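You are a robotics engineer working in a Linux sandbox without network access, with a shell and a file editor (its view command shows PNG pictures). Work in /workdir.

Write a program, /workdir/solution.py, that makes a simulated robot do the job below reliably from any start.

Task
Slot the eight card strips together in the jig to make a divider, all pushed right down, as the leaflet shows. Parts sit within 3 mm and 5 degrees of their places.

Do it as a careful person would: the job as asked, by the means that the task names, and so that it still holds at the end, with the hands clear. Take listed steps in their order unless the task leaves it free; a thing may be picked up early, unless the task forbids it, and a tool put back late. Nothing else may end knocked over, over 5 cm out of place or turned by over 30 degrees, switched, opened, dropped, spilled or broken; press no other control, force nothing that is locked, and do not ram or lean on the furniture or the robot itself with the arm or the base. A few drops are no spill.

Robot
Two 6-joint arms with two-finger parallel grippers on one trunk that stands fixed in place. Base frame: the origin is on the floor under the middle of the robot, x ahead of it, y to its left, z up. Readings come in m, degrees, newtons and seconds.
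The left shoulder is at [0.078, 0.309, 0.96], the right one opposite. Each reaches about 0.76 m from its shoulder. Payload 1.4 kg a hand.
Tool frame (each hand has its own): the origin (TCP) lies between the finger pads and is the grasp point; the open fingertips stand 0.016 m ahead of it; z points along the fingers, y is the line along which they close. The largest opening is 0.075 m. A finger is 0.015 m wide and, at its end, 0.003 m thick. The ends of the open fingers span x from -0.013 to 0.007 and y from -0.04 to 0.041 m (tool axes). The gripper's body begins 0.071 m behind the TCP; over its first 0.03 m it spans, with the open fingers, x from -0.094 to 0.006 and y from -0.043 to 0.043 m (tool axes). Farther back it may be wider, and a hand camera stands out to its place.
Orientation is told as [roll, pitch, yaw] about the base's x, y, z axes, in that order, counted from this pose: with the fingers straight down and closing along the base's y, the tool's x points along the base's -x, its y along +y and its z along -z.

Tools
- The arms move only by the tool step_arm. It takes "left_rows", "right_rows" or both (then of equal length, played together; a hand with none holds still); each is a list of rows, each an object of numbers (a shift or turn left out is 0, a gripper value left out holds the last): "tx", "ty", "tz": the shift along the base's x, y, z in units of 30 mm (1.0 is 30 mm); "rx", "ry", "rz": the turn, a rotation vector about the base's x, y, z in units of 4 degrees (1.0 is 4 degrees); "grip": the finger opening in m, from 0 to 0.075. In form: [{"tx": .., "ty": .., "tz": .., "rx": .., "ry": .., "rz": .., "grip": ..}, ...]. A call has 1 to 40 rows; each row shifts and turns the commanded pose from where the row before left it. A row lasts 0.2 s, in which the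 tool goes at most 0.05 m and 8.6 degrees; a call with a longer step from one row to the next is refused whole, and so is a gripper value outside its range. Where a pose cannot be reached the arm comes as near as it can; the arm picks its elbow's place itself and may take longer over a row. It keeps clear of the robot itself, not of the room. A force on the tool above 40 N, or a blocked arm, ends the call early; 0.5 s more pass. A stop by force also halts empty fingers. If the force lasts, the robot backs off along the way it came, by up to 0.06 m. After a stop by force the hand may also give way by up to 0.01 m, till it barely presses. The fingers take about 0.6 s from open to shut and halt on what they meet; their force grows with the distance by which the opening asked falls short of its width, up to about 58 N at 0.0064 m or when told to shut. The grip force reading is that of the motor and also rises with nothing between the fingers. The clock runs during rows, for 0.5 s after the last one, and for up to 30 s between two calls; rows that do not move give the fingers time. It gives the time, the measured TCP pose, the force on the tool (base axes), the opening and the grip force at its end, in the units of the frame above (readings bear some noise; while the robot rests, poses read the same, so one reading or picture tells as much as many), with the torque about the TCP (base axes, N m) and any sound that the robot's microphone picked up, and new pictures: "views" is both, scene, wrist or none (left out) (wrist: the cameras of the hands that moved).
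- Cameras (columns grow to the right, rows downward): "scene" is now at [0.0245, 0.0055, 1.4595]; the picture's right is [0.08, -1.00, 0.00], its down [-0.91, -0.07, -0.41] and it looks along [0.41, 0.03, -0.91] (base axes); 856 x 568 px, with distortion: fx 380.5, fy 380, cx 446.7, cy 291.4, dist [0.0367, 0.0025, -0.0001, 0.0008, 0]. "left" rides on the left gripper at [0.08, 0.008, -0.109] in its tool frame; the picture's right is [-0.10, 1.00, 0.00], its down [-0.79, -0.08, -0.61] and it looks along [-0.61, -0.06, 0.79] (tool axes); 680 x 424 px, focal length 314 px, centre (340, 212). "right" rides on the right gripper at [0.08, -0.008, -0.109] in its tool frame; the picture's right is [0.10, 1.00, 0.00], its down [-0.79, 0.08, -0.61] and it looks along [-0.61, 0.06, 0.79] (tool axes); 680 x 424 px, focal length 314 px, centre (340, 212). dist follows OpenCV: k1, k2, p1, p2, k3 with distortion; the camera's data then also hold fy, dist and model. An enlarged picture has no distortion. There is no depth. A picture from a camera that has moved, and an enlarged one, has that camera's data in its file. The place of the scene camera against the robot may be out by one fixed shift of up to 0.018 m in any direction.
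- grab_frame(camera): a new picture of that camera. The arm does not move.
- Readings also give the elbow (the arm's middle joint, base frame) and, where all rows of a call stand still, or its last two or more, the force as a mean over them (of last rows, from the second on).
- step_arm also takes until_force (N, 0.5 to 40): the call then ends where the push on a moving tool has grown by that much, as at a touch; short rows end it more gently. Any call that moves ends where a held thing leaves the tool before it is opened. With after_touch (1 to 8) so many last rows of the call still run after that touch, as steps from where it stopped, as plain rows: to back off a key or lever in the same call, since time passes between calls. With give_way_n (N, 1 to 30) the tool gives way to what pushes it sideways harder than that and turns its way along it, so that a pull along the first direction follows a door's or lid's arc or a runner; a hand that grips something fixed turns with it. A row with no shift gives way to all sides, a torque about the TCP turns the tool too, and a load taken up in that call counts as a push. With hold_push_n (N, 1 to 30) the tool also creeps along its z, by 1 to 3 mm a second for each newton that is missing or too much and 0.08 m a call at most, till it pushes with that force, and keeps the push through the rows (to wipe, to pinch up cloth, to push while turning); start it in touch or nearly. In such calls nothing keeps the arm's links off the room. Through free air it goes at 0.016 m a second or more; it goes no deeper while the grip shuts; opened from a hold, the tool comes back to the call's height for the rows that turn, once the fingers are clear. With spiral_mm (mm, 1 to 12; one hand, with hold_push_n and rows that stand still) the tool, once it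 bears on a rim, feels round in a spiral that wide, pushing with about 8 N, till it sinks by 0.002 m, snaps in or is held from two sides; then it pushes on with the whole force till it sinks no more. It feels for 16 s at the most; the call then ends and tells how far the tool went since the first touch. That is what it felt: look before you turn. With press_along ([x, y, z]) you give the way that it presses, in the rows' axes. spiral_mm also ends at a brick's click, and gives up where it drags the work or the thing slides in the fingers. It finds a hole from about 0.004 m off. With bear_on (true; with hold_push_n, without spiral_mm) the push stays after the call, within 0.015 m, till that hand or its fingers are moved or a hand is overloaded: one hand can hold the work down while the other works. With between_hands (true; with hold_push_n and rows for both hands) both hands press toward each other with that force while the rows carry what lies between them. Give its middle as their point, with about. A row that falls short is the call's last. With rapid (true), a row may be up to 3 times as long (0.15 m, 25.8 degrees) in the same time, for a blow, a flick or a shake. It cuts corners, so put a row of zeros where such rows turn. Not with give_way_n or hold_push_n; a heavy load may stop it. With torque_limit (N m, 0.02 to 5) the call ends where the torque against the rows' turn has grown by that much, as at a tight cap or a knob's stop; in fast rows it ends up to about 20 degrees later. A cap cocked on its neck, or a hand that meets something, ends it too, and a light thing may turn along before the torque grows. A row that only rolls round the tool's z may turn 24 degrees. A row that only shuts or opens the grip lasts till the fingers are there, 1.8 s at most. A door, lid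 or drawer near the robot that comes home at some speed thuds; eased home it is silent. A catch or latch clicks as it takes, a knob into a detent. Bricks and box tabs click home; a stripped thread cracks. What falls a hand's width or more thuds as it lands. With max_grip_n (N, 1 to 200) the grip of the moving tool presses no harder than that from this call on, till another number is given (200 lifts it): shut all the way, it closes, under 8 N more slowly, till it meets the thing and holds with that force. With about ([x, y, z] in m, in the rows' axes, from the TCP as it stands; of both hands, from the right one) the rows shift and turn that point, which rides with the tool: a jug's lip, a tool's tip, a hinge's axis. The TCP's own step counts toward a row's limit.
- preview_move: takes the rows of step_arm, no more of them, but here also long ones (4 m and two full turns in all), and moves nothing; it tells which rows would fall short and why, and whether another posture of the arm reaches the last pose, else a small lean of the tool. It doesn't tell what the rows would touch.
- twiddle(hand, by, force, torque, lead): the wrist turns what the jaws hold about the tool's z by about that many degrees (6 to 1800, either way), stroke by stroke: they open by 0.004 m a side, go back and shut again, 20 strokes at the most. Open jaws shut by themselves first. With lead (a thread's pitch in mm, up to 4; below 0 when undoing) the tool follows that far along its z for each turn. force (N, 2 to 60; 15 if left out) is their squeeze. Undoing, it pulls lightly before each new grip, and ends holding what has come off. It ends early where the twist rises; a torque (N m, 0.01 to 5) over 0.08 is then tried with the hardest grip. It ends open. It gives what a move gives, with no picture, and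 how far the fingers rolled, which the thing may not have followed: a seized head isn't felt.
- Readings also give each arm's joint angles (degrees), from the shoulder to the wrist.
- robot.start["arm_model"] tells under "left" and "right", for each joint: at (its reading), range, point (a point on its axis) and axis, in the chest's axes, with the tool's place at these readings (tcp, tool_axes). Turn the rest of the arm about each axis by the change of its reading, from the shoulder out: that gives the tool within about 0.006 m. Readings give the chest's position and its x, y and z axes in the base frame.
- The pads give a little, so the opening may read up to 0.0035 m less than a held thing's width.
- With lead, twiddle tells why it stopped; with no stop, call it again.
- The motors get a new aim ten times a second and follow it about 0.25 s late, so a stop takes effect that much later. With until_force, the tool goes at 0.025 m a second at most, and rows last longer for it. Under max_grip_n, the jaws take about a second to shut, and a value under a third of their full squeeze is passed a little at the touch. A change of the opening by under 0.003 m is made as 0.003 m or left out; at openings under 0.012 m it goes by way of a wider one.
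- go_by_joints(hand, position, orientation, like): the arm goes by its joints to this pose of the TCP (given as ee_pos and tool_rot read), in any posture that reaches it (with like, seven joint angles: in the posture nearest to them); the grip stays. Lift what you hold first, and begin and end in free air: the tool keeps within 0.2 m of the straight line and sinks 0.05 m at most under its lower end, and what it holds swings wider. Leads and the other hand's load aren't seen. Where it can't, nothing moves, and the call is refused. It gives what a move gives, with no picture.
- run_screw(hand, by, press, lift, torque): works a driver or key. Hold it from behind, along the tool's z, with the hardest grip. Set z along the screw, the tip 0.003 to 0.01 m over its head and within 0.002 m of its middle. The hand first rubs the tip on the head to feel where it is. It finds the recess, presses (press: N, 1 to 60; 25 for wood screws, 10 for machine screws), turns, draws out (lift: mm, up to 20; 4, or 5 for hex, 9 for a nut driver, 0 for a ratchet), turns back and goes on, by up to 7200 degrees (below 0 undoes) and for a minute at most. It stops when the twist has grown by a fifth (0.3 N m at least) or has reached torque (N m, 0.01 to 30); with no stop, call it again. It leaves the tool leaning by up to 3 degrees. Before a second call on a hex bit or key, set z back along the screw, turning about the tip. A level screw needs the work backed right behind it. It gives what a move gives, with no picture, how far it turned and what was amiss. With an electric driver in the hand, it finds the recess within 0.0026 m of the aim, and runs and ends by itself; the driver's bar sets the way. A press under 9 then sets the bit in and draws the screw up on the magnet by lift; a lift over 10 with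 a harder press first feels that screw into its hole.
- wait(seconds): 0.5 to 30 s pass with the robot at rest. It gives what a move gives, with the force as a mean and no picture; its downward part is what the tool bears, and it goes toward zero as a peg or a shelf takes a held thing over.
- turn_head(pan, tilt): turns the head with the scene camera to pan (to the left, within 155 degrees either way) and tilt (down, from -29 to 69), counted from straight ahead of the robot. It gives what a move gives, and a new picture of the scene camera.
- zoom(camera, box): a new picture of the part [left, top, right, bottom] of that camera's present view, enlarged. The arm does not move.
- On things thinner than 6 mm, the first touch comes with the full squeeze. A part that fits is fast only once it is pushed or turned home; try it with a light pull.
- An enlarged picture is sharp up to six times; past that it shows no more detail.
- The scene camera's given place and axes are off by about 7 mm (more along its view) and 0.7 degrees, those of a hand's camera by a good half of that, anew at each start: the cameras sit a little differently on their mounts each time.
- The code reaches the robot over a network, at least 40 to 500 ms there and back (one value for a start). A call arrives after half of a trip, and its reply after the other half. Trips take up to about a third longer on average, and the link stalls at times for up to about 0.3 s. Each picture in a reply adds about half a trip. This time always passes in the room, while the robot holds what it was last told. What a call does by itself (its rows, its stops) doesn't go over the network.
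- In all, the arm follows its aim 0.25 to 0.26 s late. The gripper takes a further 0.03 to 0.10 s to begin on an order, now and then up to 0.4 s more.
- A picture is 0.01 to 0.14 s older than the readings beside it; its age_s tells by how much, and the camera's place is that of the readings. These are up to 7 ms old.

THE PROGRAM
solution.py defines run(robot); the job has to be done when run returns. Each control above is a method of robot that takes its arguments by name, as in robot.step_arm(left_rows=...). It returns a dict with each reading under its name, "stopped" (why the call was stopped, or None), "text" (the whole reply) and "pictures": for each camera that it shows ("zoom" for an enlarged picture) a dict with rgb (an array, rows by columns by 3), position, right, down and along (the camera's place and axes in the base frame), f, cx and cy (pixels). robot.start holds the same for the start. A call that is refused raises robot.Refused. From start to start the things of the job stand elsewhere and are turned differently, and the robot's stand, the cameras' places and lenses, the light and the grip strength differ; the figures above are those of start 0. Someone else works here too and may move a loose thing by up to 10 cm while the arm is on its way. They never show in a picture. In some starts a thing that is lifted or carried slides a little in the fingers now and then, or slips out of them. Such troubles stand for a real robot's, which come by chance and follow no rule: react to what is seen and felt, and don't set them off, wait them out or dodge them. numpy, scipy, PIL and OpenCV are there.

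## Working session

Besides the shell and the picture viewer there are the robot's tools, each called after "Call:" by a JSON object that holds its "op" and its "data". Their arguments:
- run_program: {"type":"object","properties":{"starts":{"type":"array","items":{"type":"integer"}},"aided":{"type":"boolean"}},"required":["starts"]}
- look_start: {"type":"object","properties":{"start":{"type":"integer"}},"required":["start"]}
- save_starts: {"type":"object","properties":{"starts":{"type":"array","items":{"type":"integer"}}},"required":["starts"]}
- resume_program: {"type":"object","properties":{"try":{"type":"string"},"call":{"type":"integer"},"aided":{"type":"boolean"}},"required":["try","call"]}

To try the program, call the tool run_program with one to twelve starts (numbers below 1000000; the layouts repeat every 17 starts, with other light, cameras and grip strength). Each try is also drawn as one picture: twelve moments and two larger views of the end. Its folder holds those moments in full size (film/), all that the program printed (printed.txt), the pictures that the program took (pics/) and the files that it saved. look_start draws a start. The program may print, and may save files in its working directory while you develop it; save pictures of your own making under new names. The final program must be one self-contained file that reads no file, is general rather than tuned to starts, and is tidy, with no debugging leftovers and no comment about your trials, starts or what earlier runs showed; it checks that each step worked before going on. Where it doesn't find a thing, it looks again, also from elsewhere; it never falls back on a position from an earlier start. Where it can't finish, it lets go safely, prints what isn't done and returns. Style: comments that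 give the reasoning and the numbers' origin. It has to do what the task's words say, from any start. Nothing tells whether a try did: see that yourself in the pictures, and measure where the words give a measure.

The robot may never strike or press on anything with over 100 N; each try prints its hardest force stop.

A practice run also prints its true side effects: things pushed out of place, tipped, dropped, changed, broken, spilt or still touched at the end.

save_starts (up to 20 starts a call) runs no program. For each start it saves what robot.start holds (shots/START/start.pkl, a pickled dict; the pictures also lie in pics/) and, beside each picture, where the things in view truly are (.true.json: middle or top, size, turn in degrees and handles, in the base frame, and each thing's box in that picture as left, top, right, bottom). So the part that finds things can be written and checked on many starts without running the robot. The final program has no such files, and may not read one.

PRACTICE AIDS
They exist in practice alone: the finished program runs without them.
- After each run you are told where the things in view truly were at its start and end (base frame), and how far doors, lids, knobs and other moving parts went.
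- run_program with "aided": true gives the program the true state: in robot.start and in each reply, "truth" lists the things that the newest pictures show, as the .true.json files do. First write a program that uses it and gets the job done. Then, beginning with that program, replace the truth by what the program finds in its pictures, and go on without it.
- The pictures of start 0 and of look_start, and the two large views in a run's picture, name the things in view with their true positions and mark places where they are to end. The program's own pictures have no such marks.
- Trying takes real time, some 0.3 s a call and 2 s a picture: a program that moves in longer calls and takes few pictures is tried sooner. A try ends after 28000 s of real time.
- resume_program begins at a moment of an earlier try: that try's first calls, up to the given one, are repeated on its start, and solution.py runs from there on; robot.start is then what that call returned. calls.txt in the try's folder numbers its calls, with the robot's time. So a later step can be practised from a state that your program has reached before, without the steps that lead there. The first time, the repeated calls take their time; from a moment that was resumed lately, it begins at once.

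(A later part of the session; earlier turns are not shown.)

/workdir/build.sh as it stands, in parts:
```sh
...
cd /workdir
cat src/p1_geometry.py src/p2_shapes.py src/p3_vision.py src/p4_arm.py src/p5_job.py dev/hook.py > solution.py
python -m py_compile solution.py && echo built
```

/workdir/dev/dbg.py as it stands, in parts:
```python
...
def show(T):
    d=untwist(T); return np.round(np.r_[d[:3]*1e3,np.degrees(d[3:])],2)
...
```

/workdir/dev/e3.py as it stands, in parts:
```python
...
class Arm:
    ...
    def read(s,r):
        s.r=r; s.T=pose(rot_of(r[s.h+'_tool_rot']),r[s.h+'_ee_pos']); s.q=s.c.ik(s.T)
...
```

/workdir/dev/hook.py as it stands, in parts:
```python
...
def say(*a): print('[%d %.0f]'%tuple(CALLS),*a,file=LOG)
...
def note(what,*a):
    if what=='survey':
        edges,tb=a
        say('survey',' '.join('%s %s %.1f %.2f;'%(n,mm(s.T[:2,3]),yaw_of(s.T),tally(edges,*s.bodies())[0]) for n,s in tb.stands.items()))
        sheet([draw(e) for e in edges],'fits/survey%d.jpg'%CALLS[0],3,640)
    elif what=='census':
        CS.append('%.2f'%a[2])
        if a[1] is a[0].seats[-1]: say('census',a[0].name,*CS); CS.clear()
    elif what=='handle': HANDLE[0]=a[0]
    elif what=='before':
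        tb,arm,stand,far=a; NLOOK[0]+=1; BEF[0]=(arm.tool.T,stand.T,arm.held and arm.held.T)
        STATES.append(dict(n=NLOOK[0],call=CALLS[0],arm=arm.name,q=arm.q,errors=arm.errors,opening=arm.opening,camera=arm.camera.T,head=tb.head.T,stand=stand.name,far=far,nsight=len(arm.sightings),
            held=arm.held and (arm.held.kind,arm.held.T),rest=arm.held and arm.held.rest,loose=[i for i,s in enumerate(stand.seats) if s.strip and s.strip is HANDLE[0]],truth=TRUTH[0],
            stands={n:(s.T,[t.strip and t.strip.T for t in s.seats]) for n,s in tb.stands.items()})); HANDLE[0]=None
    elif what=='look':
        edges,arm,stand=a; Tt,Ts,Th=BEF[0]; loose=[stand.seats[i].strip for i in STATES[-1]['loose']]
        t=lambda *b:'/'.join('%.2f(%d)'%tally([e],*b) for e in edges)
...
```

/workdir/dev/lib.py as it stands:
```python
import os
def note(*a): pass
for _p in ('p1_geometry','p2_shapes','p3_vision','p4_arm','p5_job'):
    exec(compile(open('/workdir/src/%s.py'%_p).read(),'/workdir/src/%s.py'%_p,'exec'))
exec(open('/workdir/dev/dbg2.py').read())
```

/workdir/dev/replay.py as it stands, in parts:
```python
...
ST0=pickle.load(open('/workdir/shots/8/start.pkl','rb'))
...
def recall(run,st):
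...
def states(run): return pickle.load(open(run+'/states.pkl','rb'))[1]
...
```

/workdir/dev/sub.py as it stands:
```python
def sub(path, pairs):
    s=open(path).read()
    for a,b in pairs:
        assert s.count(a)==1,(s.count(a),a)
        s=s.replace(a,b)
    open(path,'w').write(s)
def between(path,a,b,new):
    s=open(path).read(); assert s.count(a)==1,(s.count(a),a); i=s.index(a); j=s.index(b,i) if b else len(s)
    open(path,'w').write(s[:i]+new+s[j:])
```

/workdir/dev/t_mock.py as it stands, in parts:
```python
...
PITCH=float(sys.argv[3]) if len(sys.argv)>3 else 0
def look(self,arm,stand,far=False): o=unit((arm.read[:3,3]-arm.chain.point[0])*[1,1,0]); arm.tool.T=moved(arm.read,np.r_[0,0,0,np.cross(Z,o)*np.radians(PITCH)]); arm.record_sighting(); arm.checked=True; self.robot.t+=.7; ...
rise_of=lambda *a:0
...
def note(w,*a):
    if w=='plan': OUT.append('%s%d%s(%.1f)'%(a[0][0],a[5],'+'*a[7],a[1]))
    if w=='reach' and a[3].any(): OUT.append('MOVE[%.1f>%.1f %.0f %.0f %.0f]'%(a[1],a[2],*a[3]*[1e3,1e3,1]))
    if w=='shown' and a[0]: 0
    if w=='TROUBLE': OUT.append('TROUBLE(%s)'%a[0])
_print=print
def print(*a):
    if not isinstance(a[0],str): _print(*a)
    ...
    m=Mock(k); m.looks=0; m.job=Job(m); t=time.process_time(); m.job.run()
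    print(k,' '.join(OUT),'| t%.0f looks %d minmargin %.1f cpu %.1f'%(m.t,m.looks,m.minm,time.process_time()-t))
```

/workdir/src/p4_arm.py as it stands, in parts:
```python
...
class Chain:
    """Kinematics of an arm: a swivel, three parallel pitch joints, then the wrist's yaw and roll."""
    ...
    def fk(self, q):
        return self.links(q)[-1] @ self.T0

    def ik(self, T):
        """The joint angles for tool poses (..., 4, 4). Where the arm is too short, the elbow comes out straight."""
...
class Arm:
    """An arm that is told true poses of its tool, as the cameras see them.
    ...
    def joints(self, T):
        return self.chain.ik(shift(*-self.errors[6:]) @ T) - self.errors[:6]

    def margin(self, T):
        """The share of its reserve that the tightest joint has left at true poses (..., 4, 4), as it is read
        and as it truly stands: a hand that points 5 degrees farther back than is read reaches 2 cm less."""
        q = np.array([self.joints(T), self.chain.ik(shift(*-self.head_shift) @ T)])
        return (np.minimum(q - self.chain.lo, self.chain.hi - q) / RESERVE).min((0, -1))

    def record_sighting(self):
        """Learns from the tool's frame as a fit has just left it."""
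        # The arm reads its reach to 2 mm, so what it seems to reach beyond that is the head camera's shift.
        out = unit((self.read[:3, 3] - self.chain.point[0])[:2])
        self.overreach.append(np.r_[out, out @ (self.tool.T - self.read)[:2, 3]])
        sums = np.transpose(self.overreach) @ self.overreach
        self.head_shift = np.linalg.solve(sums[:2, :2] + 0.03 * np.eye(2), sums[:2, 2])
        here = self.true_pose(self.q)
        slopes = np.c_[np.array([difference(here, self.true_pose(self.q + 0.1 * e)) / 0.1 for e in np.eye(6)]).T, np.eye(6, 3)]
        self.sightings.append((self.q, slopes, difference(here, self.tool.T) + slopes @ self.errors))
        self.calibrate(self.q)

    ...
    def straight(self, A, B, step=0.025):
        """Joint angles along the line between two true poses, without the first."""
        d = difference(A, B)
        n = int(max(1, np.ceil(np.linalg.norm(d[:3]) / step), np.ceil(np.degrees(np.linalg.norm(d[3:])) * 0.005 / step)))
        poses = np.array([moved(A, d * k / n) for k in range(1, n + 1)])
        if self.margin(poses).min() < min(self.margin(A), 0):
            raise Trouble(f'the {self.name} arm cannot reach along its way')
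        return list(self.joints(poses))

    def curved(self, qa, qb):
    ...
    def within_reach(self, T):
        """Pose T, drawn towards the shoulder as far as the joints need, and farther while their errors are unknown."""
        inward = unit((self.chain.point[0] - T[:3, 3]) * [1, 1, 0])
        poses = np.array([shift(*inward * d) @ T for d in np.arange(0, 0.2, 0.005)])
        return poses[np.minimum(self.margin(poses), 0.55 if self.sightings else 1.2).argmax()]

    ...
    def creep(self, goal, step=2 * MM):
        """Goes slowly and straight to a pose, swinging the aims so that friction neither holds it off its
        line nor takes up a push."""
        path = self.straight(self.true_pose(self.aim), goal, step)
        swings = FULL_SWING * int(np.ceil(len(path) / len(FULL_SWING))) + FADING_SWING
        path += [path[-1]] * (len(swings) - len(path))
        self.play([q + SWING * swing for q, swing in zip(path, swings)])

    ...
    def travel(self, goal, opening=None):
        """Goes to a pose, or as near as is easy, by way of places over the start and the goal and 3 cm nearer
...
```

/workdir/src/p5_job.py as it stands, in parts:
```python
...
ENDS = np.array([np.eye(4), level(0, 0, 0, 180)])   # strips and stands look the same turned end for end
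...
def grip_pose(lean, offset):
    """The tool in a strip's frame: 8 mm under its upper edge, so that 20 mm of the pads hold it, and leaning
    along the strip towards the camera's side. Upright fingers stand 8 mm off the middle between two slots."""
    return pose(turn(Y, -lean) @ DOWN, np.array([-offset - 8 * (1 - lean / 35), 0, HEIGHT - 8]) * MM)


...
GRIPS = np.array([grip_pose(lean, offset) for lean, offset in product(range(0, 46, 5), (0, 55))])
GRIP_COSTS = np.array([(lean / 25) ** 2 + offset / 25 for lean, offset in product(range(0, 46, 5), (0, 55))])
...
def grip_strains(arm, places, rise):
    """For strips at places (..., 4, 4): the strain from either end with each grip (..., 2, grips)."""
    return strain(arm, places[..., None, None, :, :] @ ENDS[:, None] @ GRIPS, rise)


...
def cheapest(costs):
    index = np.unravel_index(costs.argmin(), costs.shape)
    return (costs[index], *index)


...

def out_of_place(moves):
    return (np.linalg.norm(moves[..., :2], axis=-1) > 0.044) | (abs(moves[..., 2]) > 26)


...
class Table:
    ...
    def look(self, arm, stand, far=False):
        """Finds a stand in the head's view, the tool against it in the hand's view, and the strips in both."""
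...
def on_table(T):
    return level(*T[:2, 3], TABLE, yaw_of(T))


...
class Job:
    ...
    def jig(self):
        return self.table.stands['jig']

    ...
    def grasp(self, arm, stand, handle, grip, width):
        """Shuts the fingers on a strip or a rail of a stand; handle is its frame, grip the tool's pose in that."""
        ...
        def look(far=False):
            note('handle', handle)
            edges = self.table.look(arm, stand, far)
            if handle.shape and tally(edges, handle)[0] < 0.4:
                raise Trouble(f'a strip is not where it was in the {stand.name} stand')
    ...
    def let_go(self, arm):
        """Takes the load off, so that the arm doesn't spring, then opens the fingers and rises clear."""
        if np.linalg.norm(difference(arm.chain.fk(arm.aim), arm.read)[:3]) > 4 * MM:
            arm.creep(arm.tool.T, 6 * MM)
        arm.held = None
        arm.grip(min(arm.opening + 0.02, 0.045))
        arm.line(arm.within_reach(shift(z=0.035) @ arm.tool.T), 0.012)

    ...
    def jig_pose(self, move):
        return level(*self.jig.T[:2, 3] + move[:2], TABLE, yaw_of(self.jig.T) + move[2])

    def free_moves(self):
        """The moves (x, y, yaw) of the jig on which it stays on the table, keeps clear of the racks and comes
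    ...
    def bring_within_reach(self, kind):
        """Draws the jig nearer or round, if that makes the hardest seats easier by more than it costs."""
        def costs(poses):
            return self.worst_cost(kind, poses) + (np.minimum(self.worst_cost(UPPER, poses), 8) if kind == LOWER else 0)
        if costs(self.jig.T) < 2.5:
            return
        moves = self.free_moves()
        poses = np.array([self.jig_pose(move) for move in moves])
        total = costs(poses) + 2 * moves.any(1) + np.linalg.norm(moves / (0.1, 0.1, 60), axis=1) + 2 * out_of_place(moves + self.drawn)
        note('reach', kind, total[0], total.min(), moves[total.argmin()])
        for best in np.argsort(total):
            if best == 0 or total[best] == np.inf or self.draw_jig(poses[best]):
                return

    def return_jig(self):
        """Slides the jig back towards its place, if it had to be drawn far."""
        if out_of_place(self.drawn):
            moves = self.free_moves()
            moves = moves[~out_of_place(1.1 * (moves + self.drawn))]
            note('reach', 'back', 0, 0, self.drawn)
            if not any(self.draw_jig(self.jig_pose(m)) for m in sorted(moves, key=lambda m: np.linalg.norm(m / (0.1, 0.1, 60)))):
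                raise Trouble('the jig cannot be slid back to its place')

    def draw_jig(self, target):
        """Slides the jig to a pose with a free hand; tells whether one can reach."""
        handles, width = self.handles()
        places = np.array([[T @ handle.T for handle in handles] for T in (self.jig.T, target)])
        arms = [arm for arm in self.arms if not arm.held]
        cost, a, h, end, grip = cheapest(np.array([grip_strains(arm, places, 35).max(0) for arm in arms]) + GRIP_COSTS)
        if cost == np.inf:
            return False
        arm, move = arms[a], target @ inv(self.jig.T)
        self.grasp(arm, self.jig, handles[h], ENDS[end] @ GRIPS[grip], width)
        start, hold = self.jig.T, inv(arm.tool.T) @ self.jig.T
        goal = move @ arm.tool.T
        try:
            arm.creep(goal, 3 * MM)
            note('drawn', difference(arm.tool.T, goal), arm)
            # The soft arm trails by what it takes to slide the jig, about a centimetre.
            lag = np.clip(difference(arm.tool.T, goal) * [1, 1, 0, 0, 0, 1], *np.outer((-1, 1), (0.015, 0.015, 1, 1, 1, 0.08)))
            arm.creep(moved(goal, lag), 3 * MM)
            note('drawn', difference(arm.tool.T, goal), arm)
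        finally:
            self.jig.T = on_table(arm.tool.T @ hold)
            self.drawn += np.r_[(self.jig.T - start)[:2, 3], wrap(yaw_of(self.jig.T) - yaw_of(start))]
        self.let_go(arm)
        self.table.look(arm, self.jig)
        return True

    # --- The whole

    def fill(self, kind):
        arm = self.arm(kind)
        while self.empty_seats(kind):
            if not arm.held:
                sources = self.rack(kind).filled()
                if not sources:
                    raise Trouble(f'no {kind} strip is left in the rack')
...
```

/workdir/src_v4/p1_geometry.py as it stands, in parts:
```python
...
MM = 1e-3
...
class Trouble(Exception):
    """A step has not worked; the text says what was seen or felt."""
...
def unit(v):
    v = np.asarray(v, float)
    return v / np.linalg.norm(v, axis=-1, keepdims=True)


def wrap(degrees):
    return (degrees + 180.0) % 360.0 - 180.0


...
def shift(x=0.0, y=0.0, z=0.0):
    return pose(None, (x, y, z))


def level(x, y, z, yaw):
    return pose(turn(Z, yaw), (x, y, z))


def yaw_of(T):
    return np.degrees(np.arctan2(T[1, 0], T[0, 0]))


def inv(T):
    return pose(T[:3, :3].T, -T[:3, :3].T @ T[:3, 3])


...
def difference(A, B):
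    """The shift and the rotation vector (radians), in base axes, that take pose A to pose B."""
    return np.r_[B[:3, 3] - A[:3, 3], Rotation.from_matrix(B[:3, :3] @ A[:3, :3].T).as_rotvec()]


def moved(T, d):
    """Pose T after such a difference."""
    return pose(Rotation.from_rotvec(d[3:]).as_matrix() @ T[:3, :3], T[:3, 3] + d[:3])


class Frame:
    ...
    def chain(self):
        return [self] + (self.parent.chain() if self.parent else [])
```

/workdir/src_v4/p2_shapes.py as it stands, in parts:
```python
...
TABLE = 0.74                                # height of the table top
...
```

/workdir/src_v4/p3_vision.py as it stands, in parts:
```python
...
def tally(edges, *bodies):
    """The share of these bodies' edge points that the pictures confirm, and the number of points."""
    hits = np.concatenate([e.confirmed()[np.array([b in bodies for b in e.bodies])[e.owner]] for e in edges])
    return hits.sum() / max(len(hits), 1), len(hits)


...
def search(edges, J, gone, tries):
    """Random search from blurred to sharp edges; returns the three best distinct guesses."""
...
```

View /workdir/view/o.jpg

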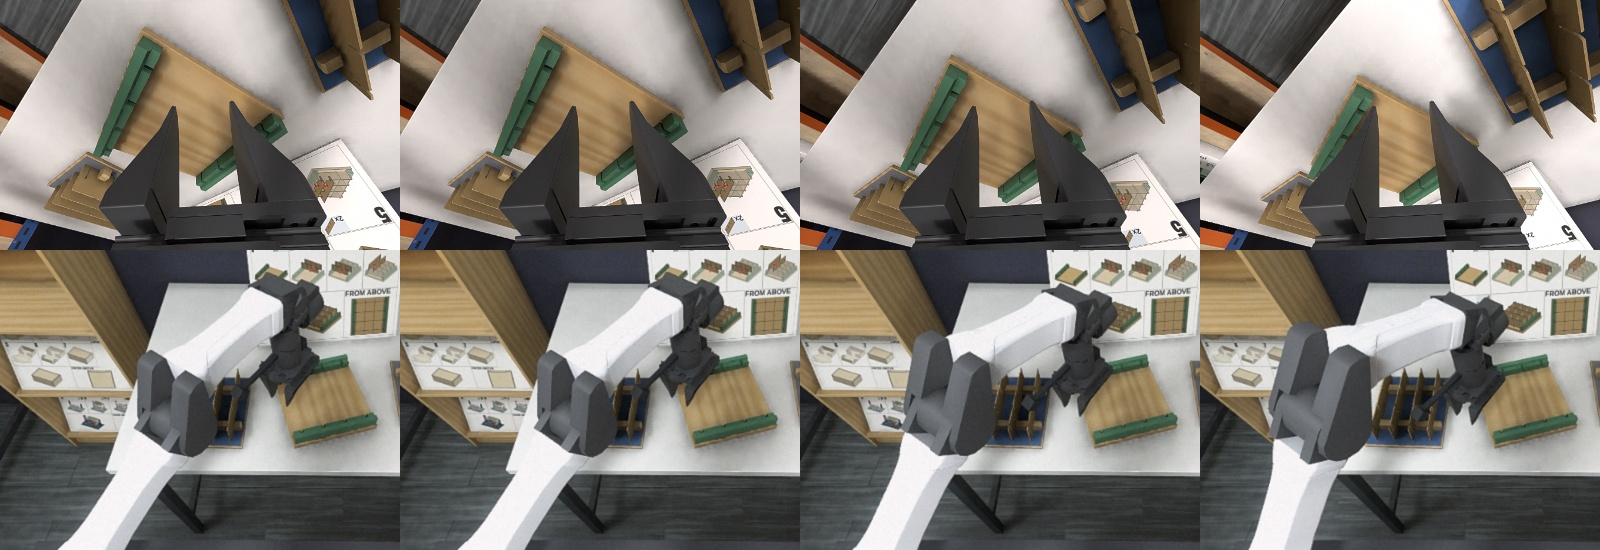

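```bash
cd /workdir && cat > /tmp/t65.py <<'E'
exec(open('/workdir/dev/replay.py').read())
run='runs/019_start65'; st=states(run)[2]
tb,_,stand,_,far=recall(run,st)
arm=Arm(tb.robot,'left'); arm.q=arm.aim=st['q']; arm.read=arm.command=arm.chain.fk(arm.q); arm.tool.T=st['tool1']; arm.record_sighting()
print(arm.errors[:6],arm.errors[6:]*1e3,arm.head_shift*1e3,show(difference(arm.tool.T,st['tool1'])))
def tell(tag,T): print(tag,T[:3,3],arm.joints(T),arm.chain.ik(shift(*-arm.head_shift)@T),'%.2f'%arm.margin(T))
tell('here',arm.tool.T)
_s=arm.straight
def s(A,B,step=.025): tell('A',A); tell('B',B); return _s(A,B,step)
arm.straight=s; arm.follow=lambda *a:None
stand=tb.stands['blue']; out=unit((stand.T[:3,3]-arm.chain.point[0])[:2])
arm.travel(level(*stand.T[:2,3]-.04*out,TABLE+.1,np.degrees(np.arctan2(out[1],out[0])))@grip_pose(15,0))
E
python /tmp/t65.py 2>&1 | tail -12
```

```text
Traceback (most recent call last):
  File "/tmp/t65.py", line 12, in <module>
    arm.travel(level(*stand.T[:2,3]-.04*out,TABLE+.1,np.degrees(np.arctan2(out[1],out[0])))@grip_pose(15,0))
    ~~~~~~~~~~^^^^^^^^^^^^^^^^^^^^^^^^^^^^^^^^^^^^^^^^^^^^^^^^^^^^^^^^^^^^^^^^^^^^^^^^^^^^^^^^^^^^^^^^^^^^^^
  File "/workdir/src/p4_arm.py", line 259, in travel
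    path = self.straight(here, via(here))
  File "/tmp/t65.py", line 9, in s
    def s(A,B,step=.025): tell('A',A); tell('B',B); return _s(A,B,step)
                                                           ~~^^^^^^^^^^
  File "/workdir/src/p4_arm.py", line 163, in straight
    raise Trouble(f'the {self.name} arm cannot reach along its way')
Trouble: the left arm cannot reach along its way
```

```bash
cd /workdir && python /tmp/t65.py 2>/dev/null
```

```text
[-2.07  2.04  2.63  3.99 -0.98 -0.79] [22.69  7.43 18.38] [-12.72   9.57] 1.7 0.2 -2.7 0.2 -0.1 -0.1
here [0.47 0.03 0.88] [36.93 54.91 44.96 65.71 89.94  0.12] [32.87 72.5  13.76 88.02 88.76 -2.64] -0.00
A [0.47 0.03 0.88] [36.93 54.91 44.96 65.71 89.94  0.12] [32.87 72.5  13.76 88.02 88.76 -2.64] -0.00
B [0.44 0.03 0.88] [38.99 46.9  59.68 58.97 90.14  2.18] [34.71 59.87 37.89 76.5  88.94 -0.81] 0.64
```

```bash
cd /workdir && cat > /tmp/e.py <<'E'
exec(open('dev/sub.py').read())
sub('src/p4_arm.py',[('''        d = difference(A, B)
        n = int(max(1,''','''        if self.margin(B) < min(self.margin(A) - 0.1, 0):
            raise Trouble(f'the {self.name} arm cannot reach its goal')
        d = difference(A, B)
        n = int(max(1,'''),
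('''        poses = np.array([moved(A, d * k / n) for k in range(1, n + 1)])
        if self.margin(poses).min() < min(self.margin(A), 0):
            raise Trouble(f'the {self.name} arm cannot reach along its way')
        return list(self.joints(poses))
''','''        return list(self.joints(np.array([moved(A, d * k / n) for k in range(1, n + 1)])))
'''),
("# The arm reads its reach to 2 mm, so","# The arm reads its reach to a few mm, so"),
("0.55 if self.sightings else 1.2","0.55 if self.sightings else 1.5"),
])
between('src/p5_job.py','    def return_jig(self):','    # --- The whole','''    def return_jig(self):
        """Slides the jig back as near to its place as a hand reaches, if it had to be drawn far."""
        if out_of_place(self.drawn):
            moves = self.free_moves()
            moves = moves[~out_of_place(1.1 * (moves + self.drawn))]
            note('reach', 'back', 0, 0, self.drawn)
            order = np.argsort(move_size(moves) + 2 * move_size(moves + self.drawn))
            if not any(self.draw_jig(self.jig_pose(move)) for move in moves[order]) or out_of_place(self.drawn):
                raise Trouble('the jig is not back in its place')

    def draw_jig(self, target):
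        """Slides the jig to a pose with a free hand; tells whether one can reach with some ease."""
        handles, width = self.handles()
        places = np.array([[T @ handle.T for handle in handles] for T in (self.jig.T, target)])
        arms = [arm for arm in self.arms if not arm.held]
        cost, a, h, end, grip = cheapest(np.array([grip_strains(arm, places, 35).max(0) for arm in arms]) + GRIP_COSTS)
        note('draw', cost)
        if cost > 12:
            return False
        self.grasp(arms[a], self.jig, handles[h], ENDS[end] @ GRIPS[grip], width)
        start = self.jig.T
        try:
            self.slide(arms[a], target)
            self.let_go(arms[a])
            self.table.look(arms[a], self.jig)
        finally:
            self.drawn += np.r_[(self.jig.T - start)[:2, 3], wrap(yaw_of(self.jig.T) - yaw_of(start))]
        return True

    def slide(self, arm, target):
        """Moves the gripped jig over the table. The soft arm trails by what that takes, about a centimetre."""
        hold = inv(arm.tool.T) @ self.jig.T
        goal = target @ inv(hold)
        try:
            arm.creep(goal, 3 * MM)
            note('drawn', difference(arm.tool.T, goal), arm)
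            lag = np.clip(difference(arm.tool.T, goal) * [1, 1, 0, 0, 0, 1], *np.outer((-1, 1), (0.015, 0.015, 1, 1, 1, 0.08)))
            arm.creep(moved(goal, lag), 3 * MM)
            note('drawn', difference(arm.tool.T, goal), arm)
        finally:
            self.jig.T = on_table(arm.tool.T @ hold)

''')
sub('src/p5_job.py',[("np.linalg.norm(moves / (0.1, 0.1, 60), axis=1)","move_size(moves)"),
('''def out_of_place(moves):''','''def move_size(moves):
    return np.linalg.norm(moves / (0.1, 0.1, 60), axis=-1)


def out_of_place(moves):''')])
sub('dev/hook.py',[("    elif what=='handle':","    elif what=='draw':\n        if a[0]<12: say(what,'%.1f'%a[0])\n    elif what=='handle':")])
sub('dev/t_mock.py',[("np.r_[0,0,0,np.cross(Z,o)*np.radians(PITCH)]","np.r_[-o*.0015*max(PITCH-4,0),np.cross(Z,o)*np.radians(PITCH)]"),
("    if w=='TROUBLE'","    if w=='draw' and a[0]<12: OUT.append('d%.1f'%a[0])\n    if w=='TROUBLE'"),("'| t%.0f","np.round(m.job.drawn*[1e3,1e3,1]),'| t%.0f")])
E
python /tmp/e.py; export OMP_NUM_THREADS=1; python dev/t_mock.py 0.0 0 9 > /tmp/a & python dev/t_mock.py 0.0 0 -8 > /tmp/b; wait; cat /tmp/a /tmp/b | sed 's/| t.*minmargin//; s/cpu.*//; s/([0-2]\.[0-9])//g' | cut -c1-220
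```

```text
0 MOVE[23.5>4.5 -36 0 -22] d0.1 l25 l15 l15 l15 u20 u10 u10 u10 [-36.   0. -22.]  10.5 
1 MOVE[4.3>3.1 -34 12 22] d0.0 l15 l10 l5 l0 u10 u5 u5 u0 [-34.  12.  22.]  7.1 
2 l20 l10 l0 l0 u10 u5 u0 u0 [0. 0. 0.]  3.1 
3 l30 l15 l5 l5 u20 u15 u10 u5 [0. 0. 0.]  7.9 
4 MOVE[21.8>5.5 -76 0 46] d0.1 l10 l5 l5 l5 u10 u10 u10 u10 MOVE[0.0>0.0 -76 -0 46] d0.1 [-18.   0.   0.]  15.2 
5 l15 l5 l0 l0 u10 u0 u0 u0 [0. 0. 0.]  6.6 
6 l25 l15 l10 l5 u10 u0 u0 u0 [0. 0. 0.]  14.8 
7 MOVE[25.1>6.8 -43 -36 38] d0.1 l15 l10 l5 l5 u30 u25 u20 u20 MOVE[0.0>0.0 -43 -36 38] d0.1 [-14. -12.   0.]  8.7 
8 MOVE[23.6>6.3 -76 0 -38] d0.1 l10 l10 l10 l15 u25 u15 u5 u5 MOVE[0.0>0.0 -76 0 -38] d0.1 [-18.  -0.  -0.]  15.2 
9 MOVE[20.4>5.0 -34 12 22] d0.1 l25 l15 l5 l0 u25 u20 u15 u10 [-34.  12.  22.]  10.5 
10 MOVE[8.2>4.5 -28 -23 -22] d0.3 l5 l5 l5 l5 u35 u30 u25 u25 [-28. -23. -22.]  15.2 
11 MOVE[8.5>4.1 -34 12 -22] d0.1 l5 l0 l0 l0 u30 u20 u15 u10 [-34.  12. -22.]  15.2 
12 l35 l30 l30 l30 u35 u25 u15 u10 [0. 0. 0.]  4.2 
13 l0 l0 l0 l0 u10 u5 u5 u5 [0. 0. 0.]  15.2 
14 MOVE[24.3>6.6 -71 26 -38] d0.2 l25 l20 l15 l10 u15 u10 u10 u10 MOVE[0.0>0.0 -71 26 -38] d0.2 [-17.   6.   0.]  15.2 
15 MOVE[24.4>4.9 -28 23 -22] d0.2 l30 l10 l0 l0 u20 u5 u0 u0 [-28.  23. -22.]  11.7 
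16 MOVE[10.3>5.5 -34 12 -22] d0.1 l35 l35 l35 l35 u25 u20 u15 u15 [-34.  12. -22.]  10.6 
0 MOVE[24.2>5.7 -34 12 -22] d0.2 l30 l20 l20 l20 u30 u25 u15 u15 [-34.  12. -22.]  4.3 
1 MOVE[14.5>4.0 -36 0 22] d0.0 l25 l20 l15 l10 u15 u15 u10 u10 [-36.   0.  22.]  4.7 
2 l30 l20 l10 l5 u15 u15 u10 u5 [0. 0. 0.]  3.1 
3 MOVE[3.4>3.3 -34 12 22] d0.0 l15 l15 l10 l10 u15 u15 u15 u15 [-34.  12.  22.]  3.8 
4 MOVE[26.5>6.0 -76 0 46] d0.2 l15 l15 l10 l10 u20 u15 u15 u15 MOVE[0.0>0.0 -76 -0 46] d0.3 [-18.   0.  -0.]  4.5 
5 l20 l15 l10 l5 u15 u10 u5 u10 [0. 0. 0.]  4.5 
6 l25 l20 l15 l15 u15 u10 u5 u5 [0. 0. 0.]  5.4 
7 MOVE[inf>7.9 -43 -36 38] d0.2 l25 l15 l10 l10 u35 u35 u30 u25 MOVE[0.0>0.0 -43 -36 38] d0.2 [-14. -12.   0.]  3.0 
8 MOVE[27.4>7.4 -53 -19 -46] d0.3 l25 l15 l15 l15 u30 u25 u15 u15 MOVE[0.0>0.0 -53 -19 -46] d0.3 [-17.  -6. -11.]  3.8 
9 MOVE[21.0>6.0 -71 26 38] d0.2 l15 l15 l10 l5 u20 u20 u20 u20 MOVE[0.0>0.0 -71 26 38] d0.3 [-17.   6.   0.]  5.2 
10 MOVE[8.4>5.3 -28 -23 -22] d0.3 l15 l10 l10 l10 u40 u35 u30 u30 [-28. -23. -22.]  4.0 
11 MOVE[8.8>4.7 -36 0 -22] d0.1 l10 l10 l5 l5 u35 u25 u20 u15 [-36.  -0. -22.]  5.3 
12 MOVE[5.2>4.9 -36 0 -11] d0.2 l30 l30 l30 l30 u25 u20 u20 u15 [-36.   0. -11.]  2.4 
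13 l0 l0 l0 l0 u15 u15 u10 u10 [0. 0. 0.]  5.8 
14 MOVE[23.8>7.5 -53 19 -46] d0.2 l30 l30 l25 l25 u25 u20 u15 u15 MOVE[0.0>0.0 -53 19 -46] d0.2 [-17.   6. -11.]  3.5 
15 MOVE[inf>5.9 -43 36 -46] d0.3 l15 l15 l10 l5 u15 u10 u10 u5 MOVE[0.0>0.0 -43 36 -46] d0.2 [-14.  12. -11.]  5.2 
16 MOVE[13.5>6.5 -34 12 -22] d0.2 l40 l40 l40 l40 u30 u25 u20 u20 [-34.  12. -22.]  2.9 
```

```bash
cd /workdir && cat > dev/t_first.py <<'E'
exec(open('/workdir/dev/replay.py').read())
rng=np.random.default_rng(int(sys.argv[1])); out=[]
for run in sorted(glob.glob('runs/019_*'))[int(sys.argv[1])%2::2]:
    for st in [s for s in states(run) if s['nsight']==0 and 'tool1' in s]:
        for k in range(5):
            tb,arm,stand,_,far=recall(run,st); truth=st['tool1']
            a=rng.normal(size=3); a*=np.radians(rng.uniform(6,11))/np.linalg.norm(a); d=np.r_[rng.normal(size=3)*[.014,.014,.006],a]
            arm.tool.T=moved(truth,d)
            try:
                e=tb.look(arm,stand,True); err=difference(arm.tool.T,truth); ok=np.linalg.norm(err[:3])<.003
                out.append('.' if ok else 'W')
                if not ok: print(run,st['n'],'WRONG',show(d),'|',show(err),'%.2f'%tally(e[:1],stand)[0])
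            except Trouble: out.append('L'); print(run[-2:],st['n'],'lost',show(d))
print(''.join(out))
E
export OMP_NUM_THREADS=1; python dev/t_first.py 0 > /tmp/a & python dev/t_first.py 1 > /tmp/b; wait; cat /tmp/a /tmp/b
```

```text
............................................................
............................................................
```

```bash
cd /workdir && cat > dev/stats.py <<'E'
import re,sys,glob,numpy as np
H=[];S=[];R=[];M=[];P=[];K=[];G=[];CE=[];HE=[]
for f in sorted(glob.glob('runs/%s_*/log.txt'%sys.argv[1])):
    n=f.split('start')[1].split('/')[0]; L=open(f).read().split('\n'); extra=[]
    for i,l in enumerate(L):
        m=re.search(r'look (\d+) \w \w+ ([\d.]+)\(\d+\)/([\d.]+)',l)
        if m: H.append((float(m[2]),n,m[1])); S.append((float(m[3]),n,m[1]))
        m=re.search(r'released ([\d.]+) rise ([-\d.]+)',l)
        if m: R.append((float(m[1]),n)); K.append((-float(m[2]),n))
        if 'miss' in l:
            a=np.array(eval(l.split('miss')[1]))
            if a[:,2].min()>15 and 'look' not in L[i+2]: M.append((-abs(a[:,:2]).max(),n))
            elif a[:,2].min()<15: P.append((-a[:,2].max(),n))
        if 'shown' in l and 'False' in l: extra.append('unshown')
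        if re.search('down (-25|-4|30|1) ',l): extra.append('hard'+l.split('down')[1].split()[0])
        if re.search('SLID|TROUBLE|LOST|!!',l): extra.append(l[:110])
        if 'census' in l: CE+=[float(x) for x in l.split()[4:]]
        if 'find' in l: HE.append((float(l.split()[-1]),n))
    print(n,'; '.join(extra))
for name,A in (('hand',H),('head',S),('released',R),('rise',K),('entry miss',M),('pushed',P),('find',HE)): print(name,' '.join('/'.join(map(str,x)) for x in sorted(A)[:7]))
print('census',np.histogram(CE,np.arange(0,1.01,.1))[0])
E
python dev/stats.py 019
```

```text
51 
52 hard1
55 [61 138] SLID 16 0.1 -0.3 -6.8 -0.3 0.3 0.3 0.76(192); [108 215] SLID 132 -0.4 -0.3 -8.0 -0.3 0.4 0.3 0.80(171); hard-25; [359 632] SLID 166 -0.7 -0.0 -9.7 -0.0 1.0 0.0 0.88(175)
58 
59 hard1
60 unshown; unshown
61 hard1
62 
63 
65 [20 52] TROUBLE the left arm cannot reach along its way; [20 52] TROUBLE the left arm cannot reach along its way; [20 52] TROUBLE the left arm cannot reach along its way; [20 52] TROUBLE the left arm cannot reach along its way; [20 52] TROUBLE the left arm cannot reach along its way
66 
67 
hand 0.75/63/2 0.76/66/41 0.76/66/47 0.78/61/35 0.78/63/43 0.78/63/44 0.78/66/42
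head 0.78/58/42 0.79/58/40 0.79/58/41 0.8/58/33 0.81/58/26 0.81/58/34 0.81/66/5
released 0.46/51 0.73/51 0.77/51 0.79/51 0.79/59 0.81/59 0.81/60
rise -2.8/66 -2.2/60 -1.9/51 -1.9/52 -1.8/62 -1.5/59 -1.5/61
entry miss -8.1/58 -4.3/61 -3.0/60 -2.3/58 -2.1/61 -1.9/52 -1.9/52
pushed -11.8/55 -11.0/55 -3.7/67 -3.4/51 -3.3/61 -3.2/61 -3.1/61
find 0.73/51 0.81/52 0.83/65 0.85/63 0.85/66 0.87/58 0.89/61
census [144  16  15   7   2   0   0   1   7 176]
```

```bash
cd /workdir && grep -n -B12 -A10 "down -25" runs/019_start55/log.txt | cut -d: -f2- | cut -c1-165 | sed 's/^[0-9]*-//'; echo; grep -B7 -A3 -E "miss \[\[.*-?8\.1" runs/019_start58/log.txt | cut -c1-150; echo; grep -B5 "released 0.46" runs/019_start51/log.txt | cut -c1-150; grep -B3 "rise 2.8" runs/019_start66/log.txt | cut -c1-150
```

```text
[331 580] look 54 r jig 0.89(636)/0.89(959) dtool 0.8 -0.4 0.1 -0.0 0.2 -0.0 | ds [-0.0,-0.0] -0.0 | held 0.83(78)/0.88(162) 0.3 0.3 -0.6 0.0 -0.2 -0.1  
[331 580] shown 0 True
[335 587]   tool 1758/0.88 1759/0.88
[335 587] look 55 r jig 0.88(675)/0.91(1156) dtool -1.1 0.9 0.1 -0.2 -0.2 -0.1 | ds [-0.0,-0.0] 0.0 | held 0.93(75)/0.87(102) -0.2 0.3 -4.7 0.7 -1.0 0.1  
[341 599]   settle 3 -0.1 0.2 -3.8 -0.2 0.2 -0.2 trim [-0.24 -0.91  0.26  0.1  -0.07 -0.19]
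[344 600] look 56 r jig 0.87(708)/0.90(1149) dtool 0.1 0.0 -0.1 -0.0 0.1 -0.0 | ds [-0.0,0.0] 0.0 | held 0.92(74)/0.83(88) 0.4 -0.1 0.3 0.1 -0.4 -0.2  
[344 600]   miss [[-0.3,0.5,59.1],[-0.3,-0.6,58.8]]
[345 605]   down 40 [[-0.2,0.8,45.1],[-0.2,0.6,44.1]] [-4.1 -2.9 -1.8] m1.37
[346 610]   down 11 [[-1.2,-0.8,17.7],[-1.2,-0.9,16.4]] [1.6 2.3 1.1] m1.66
[347 613]   down -10 [[-1.2,0.2,6.0],[-1.2,-0.1,4.4]] [-0.2 -0.2  3.4] m1.80
[350 614] look 57 r jig 0.90(751)/0.90(993) dtool -0.0 -0.4 0.5 0.2 0.2 0.3 | ds [0.1,0.0] -0.0 | held 0.86(72)/0.55(58) 0.5 -0.4 4.4 -0.0 1.5 0.1  
[350 614]   miss [[-1.2,-0.0,8.2],[-1.2,1.0,11.8]]
[351 618]   down -25 [[-2.2,-1.6,9.8],[-2.2,-0.3,6.8]] [0.1 0.2 9.5] m2.02
[354 620] look 58 r jig 0.90(769)/0.90(993) dtool 0.8 -1.4 1.2 0.2 0.1 -0.1 | ds [0.1,-0.0] -0.0 | held 0.89(72)/0.59(59) -0.3 0.0 0.6 0.0 0.3 0.0  
[354 620]   miss [[-2.0,-0.2,11.0],[-2.0,0.9,8.8]]
[359 632] SLID 166 -0.7 -0.0 -9.7 -0.0 1.0 0.0 0.88(175)
[359 632] look 59 r jig 0.85(640)/0.90(944) dtool 0.4 -0.1 0.0 -0.0 0.2 -0.0 | ds [-0.1,-0.0] 0.0 | held 0.92(66)/0.88(175) -0.9 0.0 -10.3 -0.7 0.6 0.0  
[359 632] shown 0 True
[363 640] look 60 r jig 0.90(642)/0.90(1167) dtool 0.4 0.2 -0.1 -0.0 0.2 0.0 | ds [0.0,-0.0] 0.0 | held 0.94(68)/0.89(110) -0.4 -0.2 0.7 0.1 0.2 -0.1  
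[367 648]   settle 2 0.1 0.2 -0.3 0.1 -0.0 0.0 trim [-0.15 -0.89  0.18 -0.04  0.02 -0.11]
[370 649] look 61 r jig 0.87(691)/0.90(1141) dtool -0.5 0.3 -0.2 -0.0 -0.0 0.1 | ds [-0.0,0.0] -0.0 | held 0.93(69)/0.91(100) 0.1 -0.1 -0.3 -0.0 0.0 -0.0  
[370 649]   miss [[-0.2,-0.8,61.9],[-0.2,-0.5,61.7]]
[371 654]   down 40 [[0.2,1.4,44.8],[0.2,1.4,43.9]] [-0.2 -0.1  0.4] m1.65

[394 724] look 64 r jig 0.94(574)/0.91(1220) dtool 0.4 -0.5 -0.6 -0.0 -0.1 -0.1 | ds [0.0,-0.0] 0.0 | held 0.92(78)/0.93(94) -0.2 0.1 0.1 0.1 0.1 0.1 
[394 724]   miss [[7.5,0.1,49.8],[7.4,-0.0,54.9]]
[403 741]   settle 4 -2.4 -2.9 -3.6 -0.7 0.6 -0.1 trim [-0.04  0.78 -0.8   0.5  -0.1  -0.06]
[406 743] look 65 r jig 0.96(592)/0.90(1237) dtool -0.7 0.6 0.4 0.1 -0.0 0.1 | ds [0.0,0.0] 0.0 | held 0.92(78)/0.88(95) 0.1 0.0 -0.1 0.0 0.0 -0.0  
[406 743]   miss [[4.7,0.3,57.5],[4.7,0.4,60.8]]
[415 760]   settle 4 -5.2 -3.9 -11.8 -0.9 1.5 -0.1 trim [ 0.02  0.57 -0.8   0.42 -0.07 -0.08]
[418 762] look 66 r jig 0.94(572)/0.90(1213) dtool 0.1 -0.3 -0.5 -0.1 0.0 -0.1 | ds [0.0,-0.0] -0.0 | held 0.91(77)/0.91(92) -0.1 -0.0 0.1 -0.0 -0.0 0
[418 762]   miss [[8.1,0.8,47.7],[8.0,0.3,53.6]]
[426 778]   settle 4 -4.9 -2.5 -8.3 -0.8 1.0 -0.0 trim [-0.05  0.92 -0.8   0.68 -0.2  -0.11]
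[427 782]   down 40 [[5.9,1.0,33.2],[5.8,0.9,37.1]] [-2.9 -2.4 -0.6] m1.26
[428 787]   down 11 [[1.5,-0.4,10.4],[1.5,-0.1,10.3]] [1.7 1.6 0.6] m1.46

[68 138]   down 6 [[-0.7,-0.0,8.2],[-0.7,-0.4,8.1]] [-0.5 -0.9  0.6] m1.11
[69 142]   down -10 [[-0.5,0.1,1.5],[-0.5,-1.0,1.0]] [0.6 1.9 2.9] m1.21
[72 143] look 13 l jig 0.91(191)/0.96(328) dtool -0.5 0.5 1.1 -0.0 0.3 -0.2 | ds [0.0,0.0] 0.0 | held 0.62(84)/0.00(20) 0.0 0.4 0.1 0.4 0.2 0.1  
[72 143]   miss [[-1.4,1.0,3.4],[-1.5,-0.6,1.3]]
[78 151] look 14 l jig 0.82(289)/0.90(388) dtool 0.4 0.8 -0.6 -0.1 -0.2 0.1 | ds [-0.0,-0.1] -0.0 
[78 151] released 0.46 rise 1.9
[126 259] look 20 l jig 0.89(310)/0.98(530) dtool 0.3 0.1 0.0 0.0 -0.0 0.0 | ds [0.0,-0.0] -0.0 | held 0.88(84)/0.94(51) -0.0 -0.0 -0.1 -0.0 0.0 0.0  
[126 259]   miss [[0.0,-0.2,1.1],[0.0,-0.7,0.9]]
[132 267] look 21 l jig 0.92(352)/0.96(652) dtool -0.5 -0.2 -0.2 -0.2 -0.1 -0.1 | ds [0.0,-0.0] -0.0 
[132 267] released 0.93 rise 2.8
```

```bash
cd /workdir && grep -E "settle|gripped|plan" runs/019_start58/log.txt | tail -24 | cut -c1-150; grep -h "settle 4" runs/019_start6[017]/log.txt | cut -c1-120 | head -12
```

```text
[220 411] gripped 0.001 [-1.9 -0.7  0.6] err [ 0.09  0.48  0.03  0.98 -0.16 -2.02] [16.8,-11.4,0.6] head [10.8,-10.4]
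[237 445]   settle 4 -1.5 -1.1 -5.9 -0.6 0.4 -0.2 trim [-0.09 -0.77  0.01 -0.28 -0.09 -0.17]
[246 459]   settle 3 0.6 0.6 2.7 0.3 -0.2 0.1 trim [-0.14 -0.66 -0.26 -0.15 -0.09 -0.08]
[259 483] plan upper 1.4 0 0 lean 30 offset 0
[270 505]   settle 3 1.4 0.3 2.4 0.1 -0.5 0.1 trim [-0.08  0.14 -0.79  0.07 -0.04  0.02]
[277 515]   settle 2 1.2 -0.0 2.1 -0.1 -0.3 -0.1 trim [-0.13  0.27 -0.66  0.11 -0.2  -0.05]
[282 522]   settle 1 0.6 -0.4 0.3 -0.0 -0.0 -0.1 trim [-0.11  0.25 -0.6   0.08 -0.21 -0.05]
[286 525] gripped 0.001 [-1.9  0.2  0.3] err [-0.08 -0.01  0.84  0.58 -0.15 -2.27] [17.9,-8.9,0.5] head [11.3,-12.1]
[299 554]   settle 2 -0.4 0.1 -1.5 -0.0 0.2 -0.0 trim [-0.15  0.23 -0.56 -0.02 -0.09 -0.1 ]
[306 564]   settle 2 -1.2 -0.4 -3.9 -0.4 0.4 0.1 trim [-0.16 -0.04 -0.66 -0.02 -0.06 -0.08]
[318 586] plan upper 1.4 0 0 lean 25 offset 0
[327 604]   settle 2 -0.6 -1.1 -0.4 -0.1 -0.1 -0.1 trim [-0.11  0.41 -0.8   0.17 -0.12 -0.1 ]
[331 608] gripped 0.001 [-1.5  1.2 -0.3] err [-0.31  0.24  0.23  1.06 -0.54 -2.52] [16.9,-8.3,-0.7] head [11.3,-11.8]
[346 640]   settle 3 -0.9 0.0 1.4 -0.2 0.1 -0.0 trim [-0.18  0.22 -0.6   0.09 -0.12 -0.15]
[351 647]   settle 1 -1.0 -0.7 -1.9 -0.4 0.2 0.0 trim [-0.21  0.14 -0.58 -0.01 -0.18 -0.13]
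[363 669] plan upper 1.0 0 0 lean 25 offset 0
[370 683]   settle 1 0.3 -1.7 1.3 0.1 -0.1 -0.0 trim [-0.12  0.27 -0.71  0.04 -0.13 -0.07]
[374 686] gripped 0.001 [ 0.4  1.1 -0.2] err [-0.37  0.49  0.01  1.19 -0.59 -2.5 ] [16.8,-8.4,0.7] head [11.2,-11.6]
[391 722]   settle 4 -5.2 -3.1 -10.0 -0.7 1.2 -0.1 trim [-0.09  0.76 -0.8   0.68 -0.03 -0.1 ]
[403 741]   settle 4 -2.4 -2.9 -3.6 -0.7 0.6 -0.1 trim [-0.04  0.78 -0.8   0.5  -0.1  -0.06]
[415 760]   settle 4 -5.2 -3.9 -11.8 -0.9 1.5 -0.1 trim [ 0.02  0.57 -0.8   0.42 -0.07 -0.08]
[426 778]   settle 4 -4.9 -2.5 -8.3 -0.8 1.0 -0.0 trim [-0.05  0.92 -0.8   0.68 -0.2  -0.11]
[446 826]   settle 1 -0.2 -0.6 2.3 -0.2 -0.2 0.1 trim [-0.06  0.48 -0.53  0.03  0.12  0.01]
[450 830] gripped 0.001 [-0.6  0.3 -0.7] err [ 0.98 -0.36  0.34 -0.14  1.76 -1.72] [13.8,-8.3,-3.4] head [12.4,-12.4]
[288 569]   settle 4 -2.9 -1.5 -5.3 -0.6 0.5 0.1 trim [-0.14  0.77 -0.8   0.68 -0.02 -0.18]
[299 588]   settle 4 -3.0 -2.6 -9.6 -0.6 0.9 -0.0 trim [-0.15  0.65 -0.8   0.68  0.01 -0.22]
[310 606]   settle 4 -2.6 -1.7 -5.8 -0.3 0.7 0.2 trim [-0.1   0.85 -0.8   0.68  0.18 -0.09]
[323 627]   settle 4 -2.3 -2.5 -8.9 -0.6 0.7 0.1 trim [-0.06  0.82 -0.8   0.68  0.12 -0.1 ]
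[373 723]   settle 4 -1.6 0.7 -2.0 -0.2 0.2 -0.0 trim [-0.12  0.13 -0.8   0.68  0.18 -0.15]
[250 423]   settle 4 -0.9 -0.6 -3.1 -0.2 0.2 0.1 trim [-0.01 -0.11  0.09 -0.24 -0.14  0.02]
[341 578]   settle 4 -2.3 -2.4 -7.0 -0.8 0.5 -0.0 trim [-0.16 -0.17 -0.36 -0.15 -0.23 -0.33]
[353 596]   settle 4 1.1 0.9 2.9 0.2 -0.1 -0.2 trim [-0.1  -1.04  0.8  -0.68 -0.07 -0.24]
[235 435]   settle 4 -1.9 -1.7 -4.0 -0.2 0.4 0.1 trim [ 0.07 -0.31 -0.8   0.2   0.1   0.26]
[246 452]   settle 4 0.9 -0.3 4.2 0.0 -0.3 0.0 trim [ 0.23 -0.06 -0.57  0.16  0.08  0.23]
[257 469]   settle 4 -0.4 0.8 -0.5 -0.0 0.1 -0.1 trim [ 0.18 -0.44 -0.36 -0.13  0.05  0.07]
[308 557]   settle 4 -0.1 -0.3 -1.4 -0.1 0.2 0.0 trim [ 0.11 -0.54 -0.09 -0.31  0.32  0.29]
```

```bash
cd /workdir && python dev/stats.py 016 | grep -E "entry|pushed|rise"; for r in 016 019; do cat runs/${r}_*/log.txt | grep -E "settle [1-4]" | sed 's/.*settle//' | awk '{h=sqrt($2*$2+$3*$3)+1.67*sqrt($7*$7); n++; it+=$1; if(h>2)a++; if(h>3)b++; if(h>5)c++} END {print n,it/n,a,b,c}'; done; grep -h -B1 -A8 "^\[391 " runs/019_start58/log.txt | cut -c1-100 | head -3; python - <<'E'
exec(open('/workdir/dev/replay.py').read())
for run,ns in (('runs/019_start58',range(60,68)),('runs/019_start60',range(44,52))):
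  S=states(run)
  for n in ns:
    s=S[n-1]; ch=Chain(ST0['arm_model'][s['arm']],np.array(ST0['chest position']))
    print(run[-2:],n,s['arm'][0],s['stand'],np.round(s['q']),np.round(ch.ik(shift(-.011,.011)@s['tool1'])) if '58' in run else '')
E
```

```text
rise -3.0/45 -2.7/37 -2.5/45 -1.5/45 -1.4/35 -1.4/43 -1.4/44
entry miss -2.4/44 -2.3/42 -2.3/44 -2.2/35 -2.2/41 -2.2/42 -2.1/35
pushed -6.4/42 -5.1/42 -4.2/41 -4.1/41 -3.8/45 -3.3/37 -3.2/44
258 1.65504 7 2 
252 1.74603 14 9 3
[383 705] look 63 r jig 0.92(573)/0.90(1259) dtool -0.4 0.3 0.1 -0.1 0.1 0.0 | ds [-0.0,0.0] 0.0 | h
[391 722]   settle 4 -5.2 -3.1 -10.0 -0.7 1.2 -0.1 trim [-0.09  0.76 -0.8   0.68 -0.03 -0.1 ]
[394 724] look 64 r jig 0.94(574)/0.91(1220) dtool 0.4 -0.5 -0.6 -0.0 -0.1 -0.1 | ds [0.0,-0.0] 0.0 
58 60 r grey [22. 45. 71. 37. 93. 10.] [21. 47. 69. 40. 93.  7.]
58 61 r grey [22. 50. 76. 28. 94. 10.] [21. 52. 73. 30. 93.  7.]
58 62 r jig [ 41.  56.  39.  69.  69. -53.] [ 41.  59.  34.  72.  69. -56.]
58 63 r jig [34. 56. 43. 53. 90.  2.] [34. 60. 37. 57. 90. -1.]
58 64 r jig [34. 57. 47. 50. 90.  2.] [34. 61. 42. 54. 90. -0.]
58 65 r jig [34. 58. 45. 51. 90.  2.] [34. 61. 40. 55. 90. -0.]
58 66 r jig [34. 58. 46. 51. 90.  2.] [34. 61. 41. 54. 90. -0.]
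58 67 r jig [34. 59. 56. 37. 90.  2.] [34. 61. 52. 40. 90. -0.]
60 44 r jig [ 46.  57.  42.  59. 101.  30.] 
60 45 r jig [ 46.  57.  47.  55. 101.  30.] 
60 46 r jig [ 46.  58.  59.  41. 101.  30.] 
60 47 r jig [ 46.  55.  55.  46. 101.  30.] 
60 48 r grey [ 5. 30. 95. 40. 91.  9.] 
60 49 r grey [  5.  36. 100.  29.  91.  10.] 
60 50 r jig [ 38.  49.  52.  69.  76. -50.] 
60 51 r jig [39. 59. 36. 70. 95. 25.] 
```

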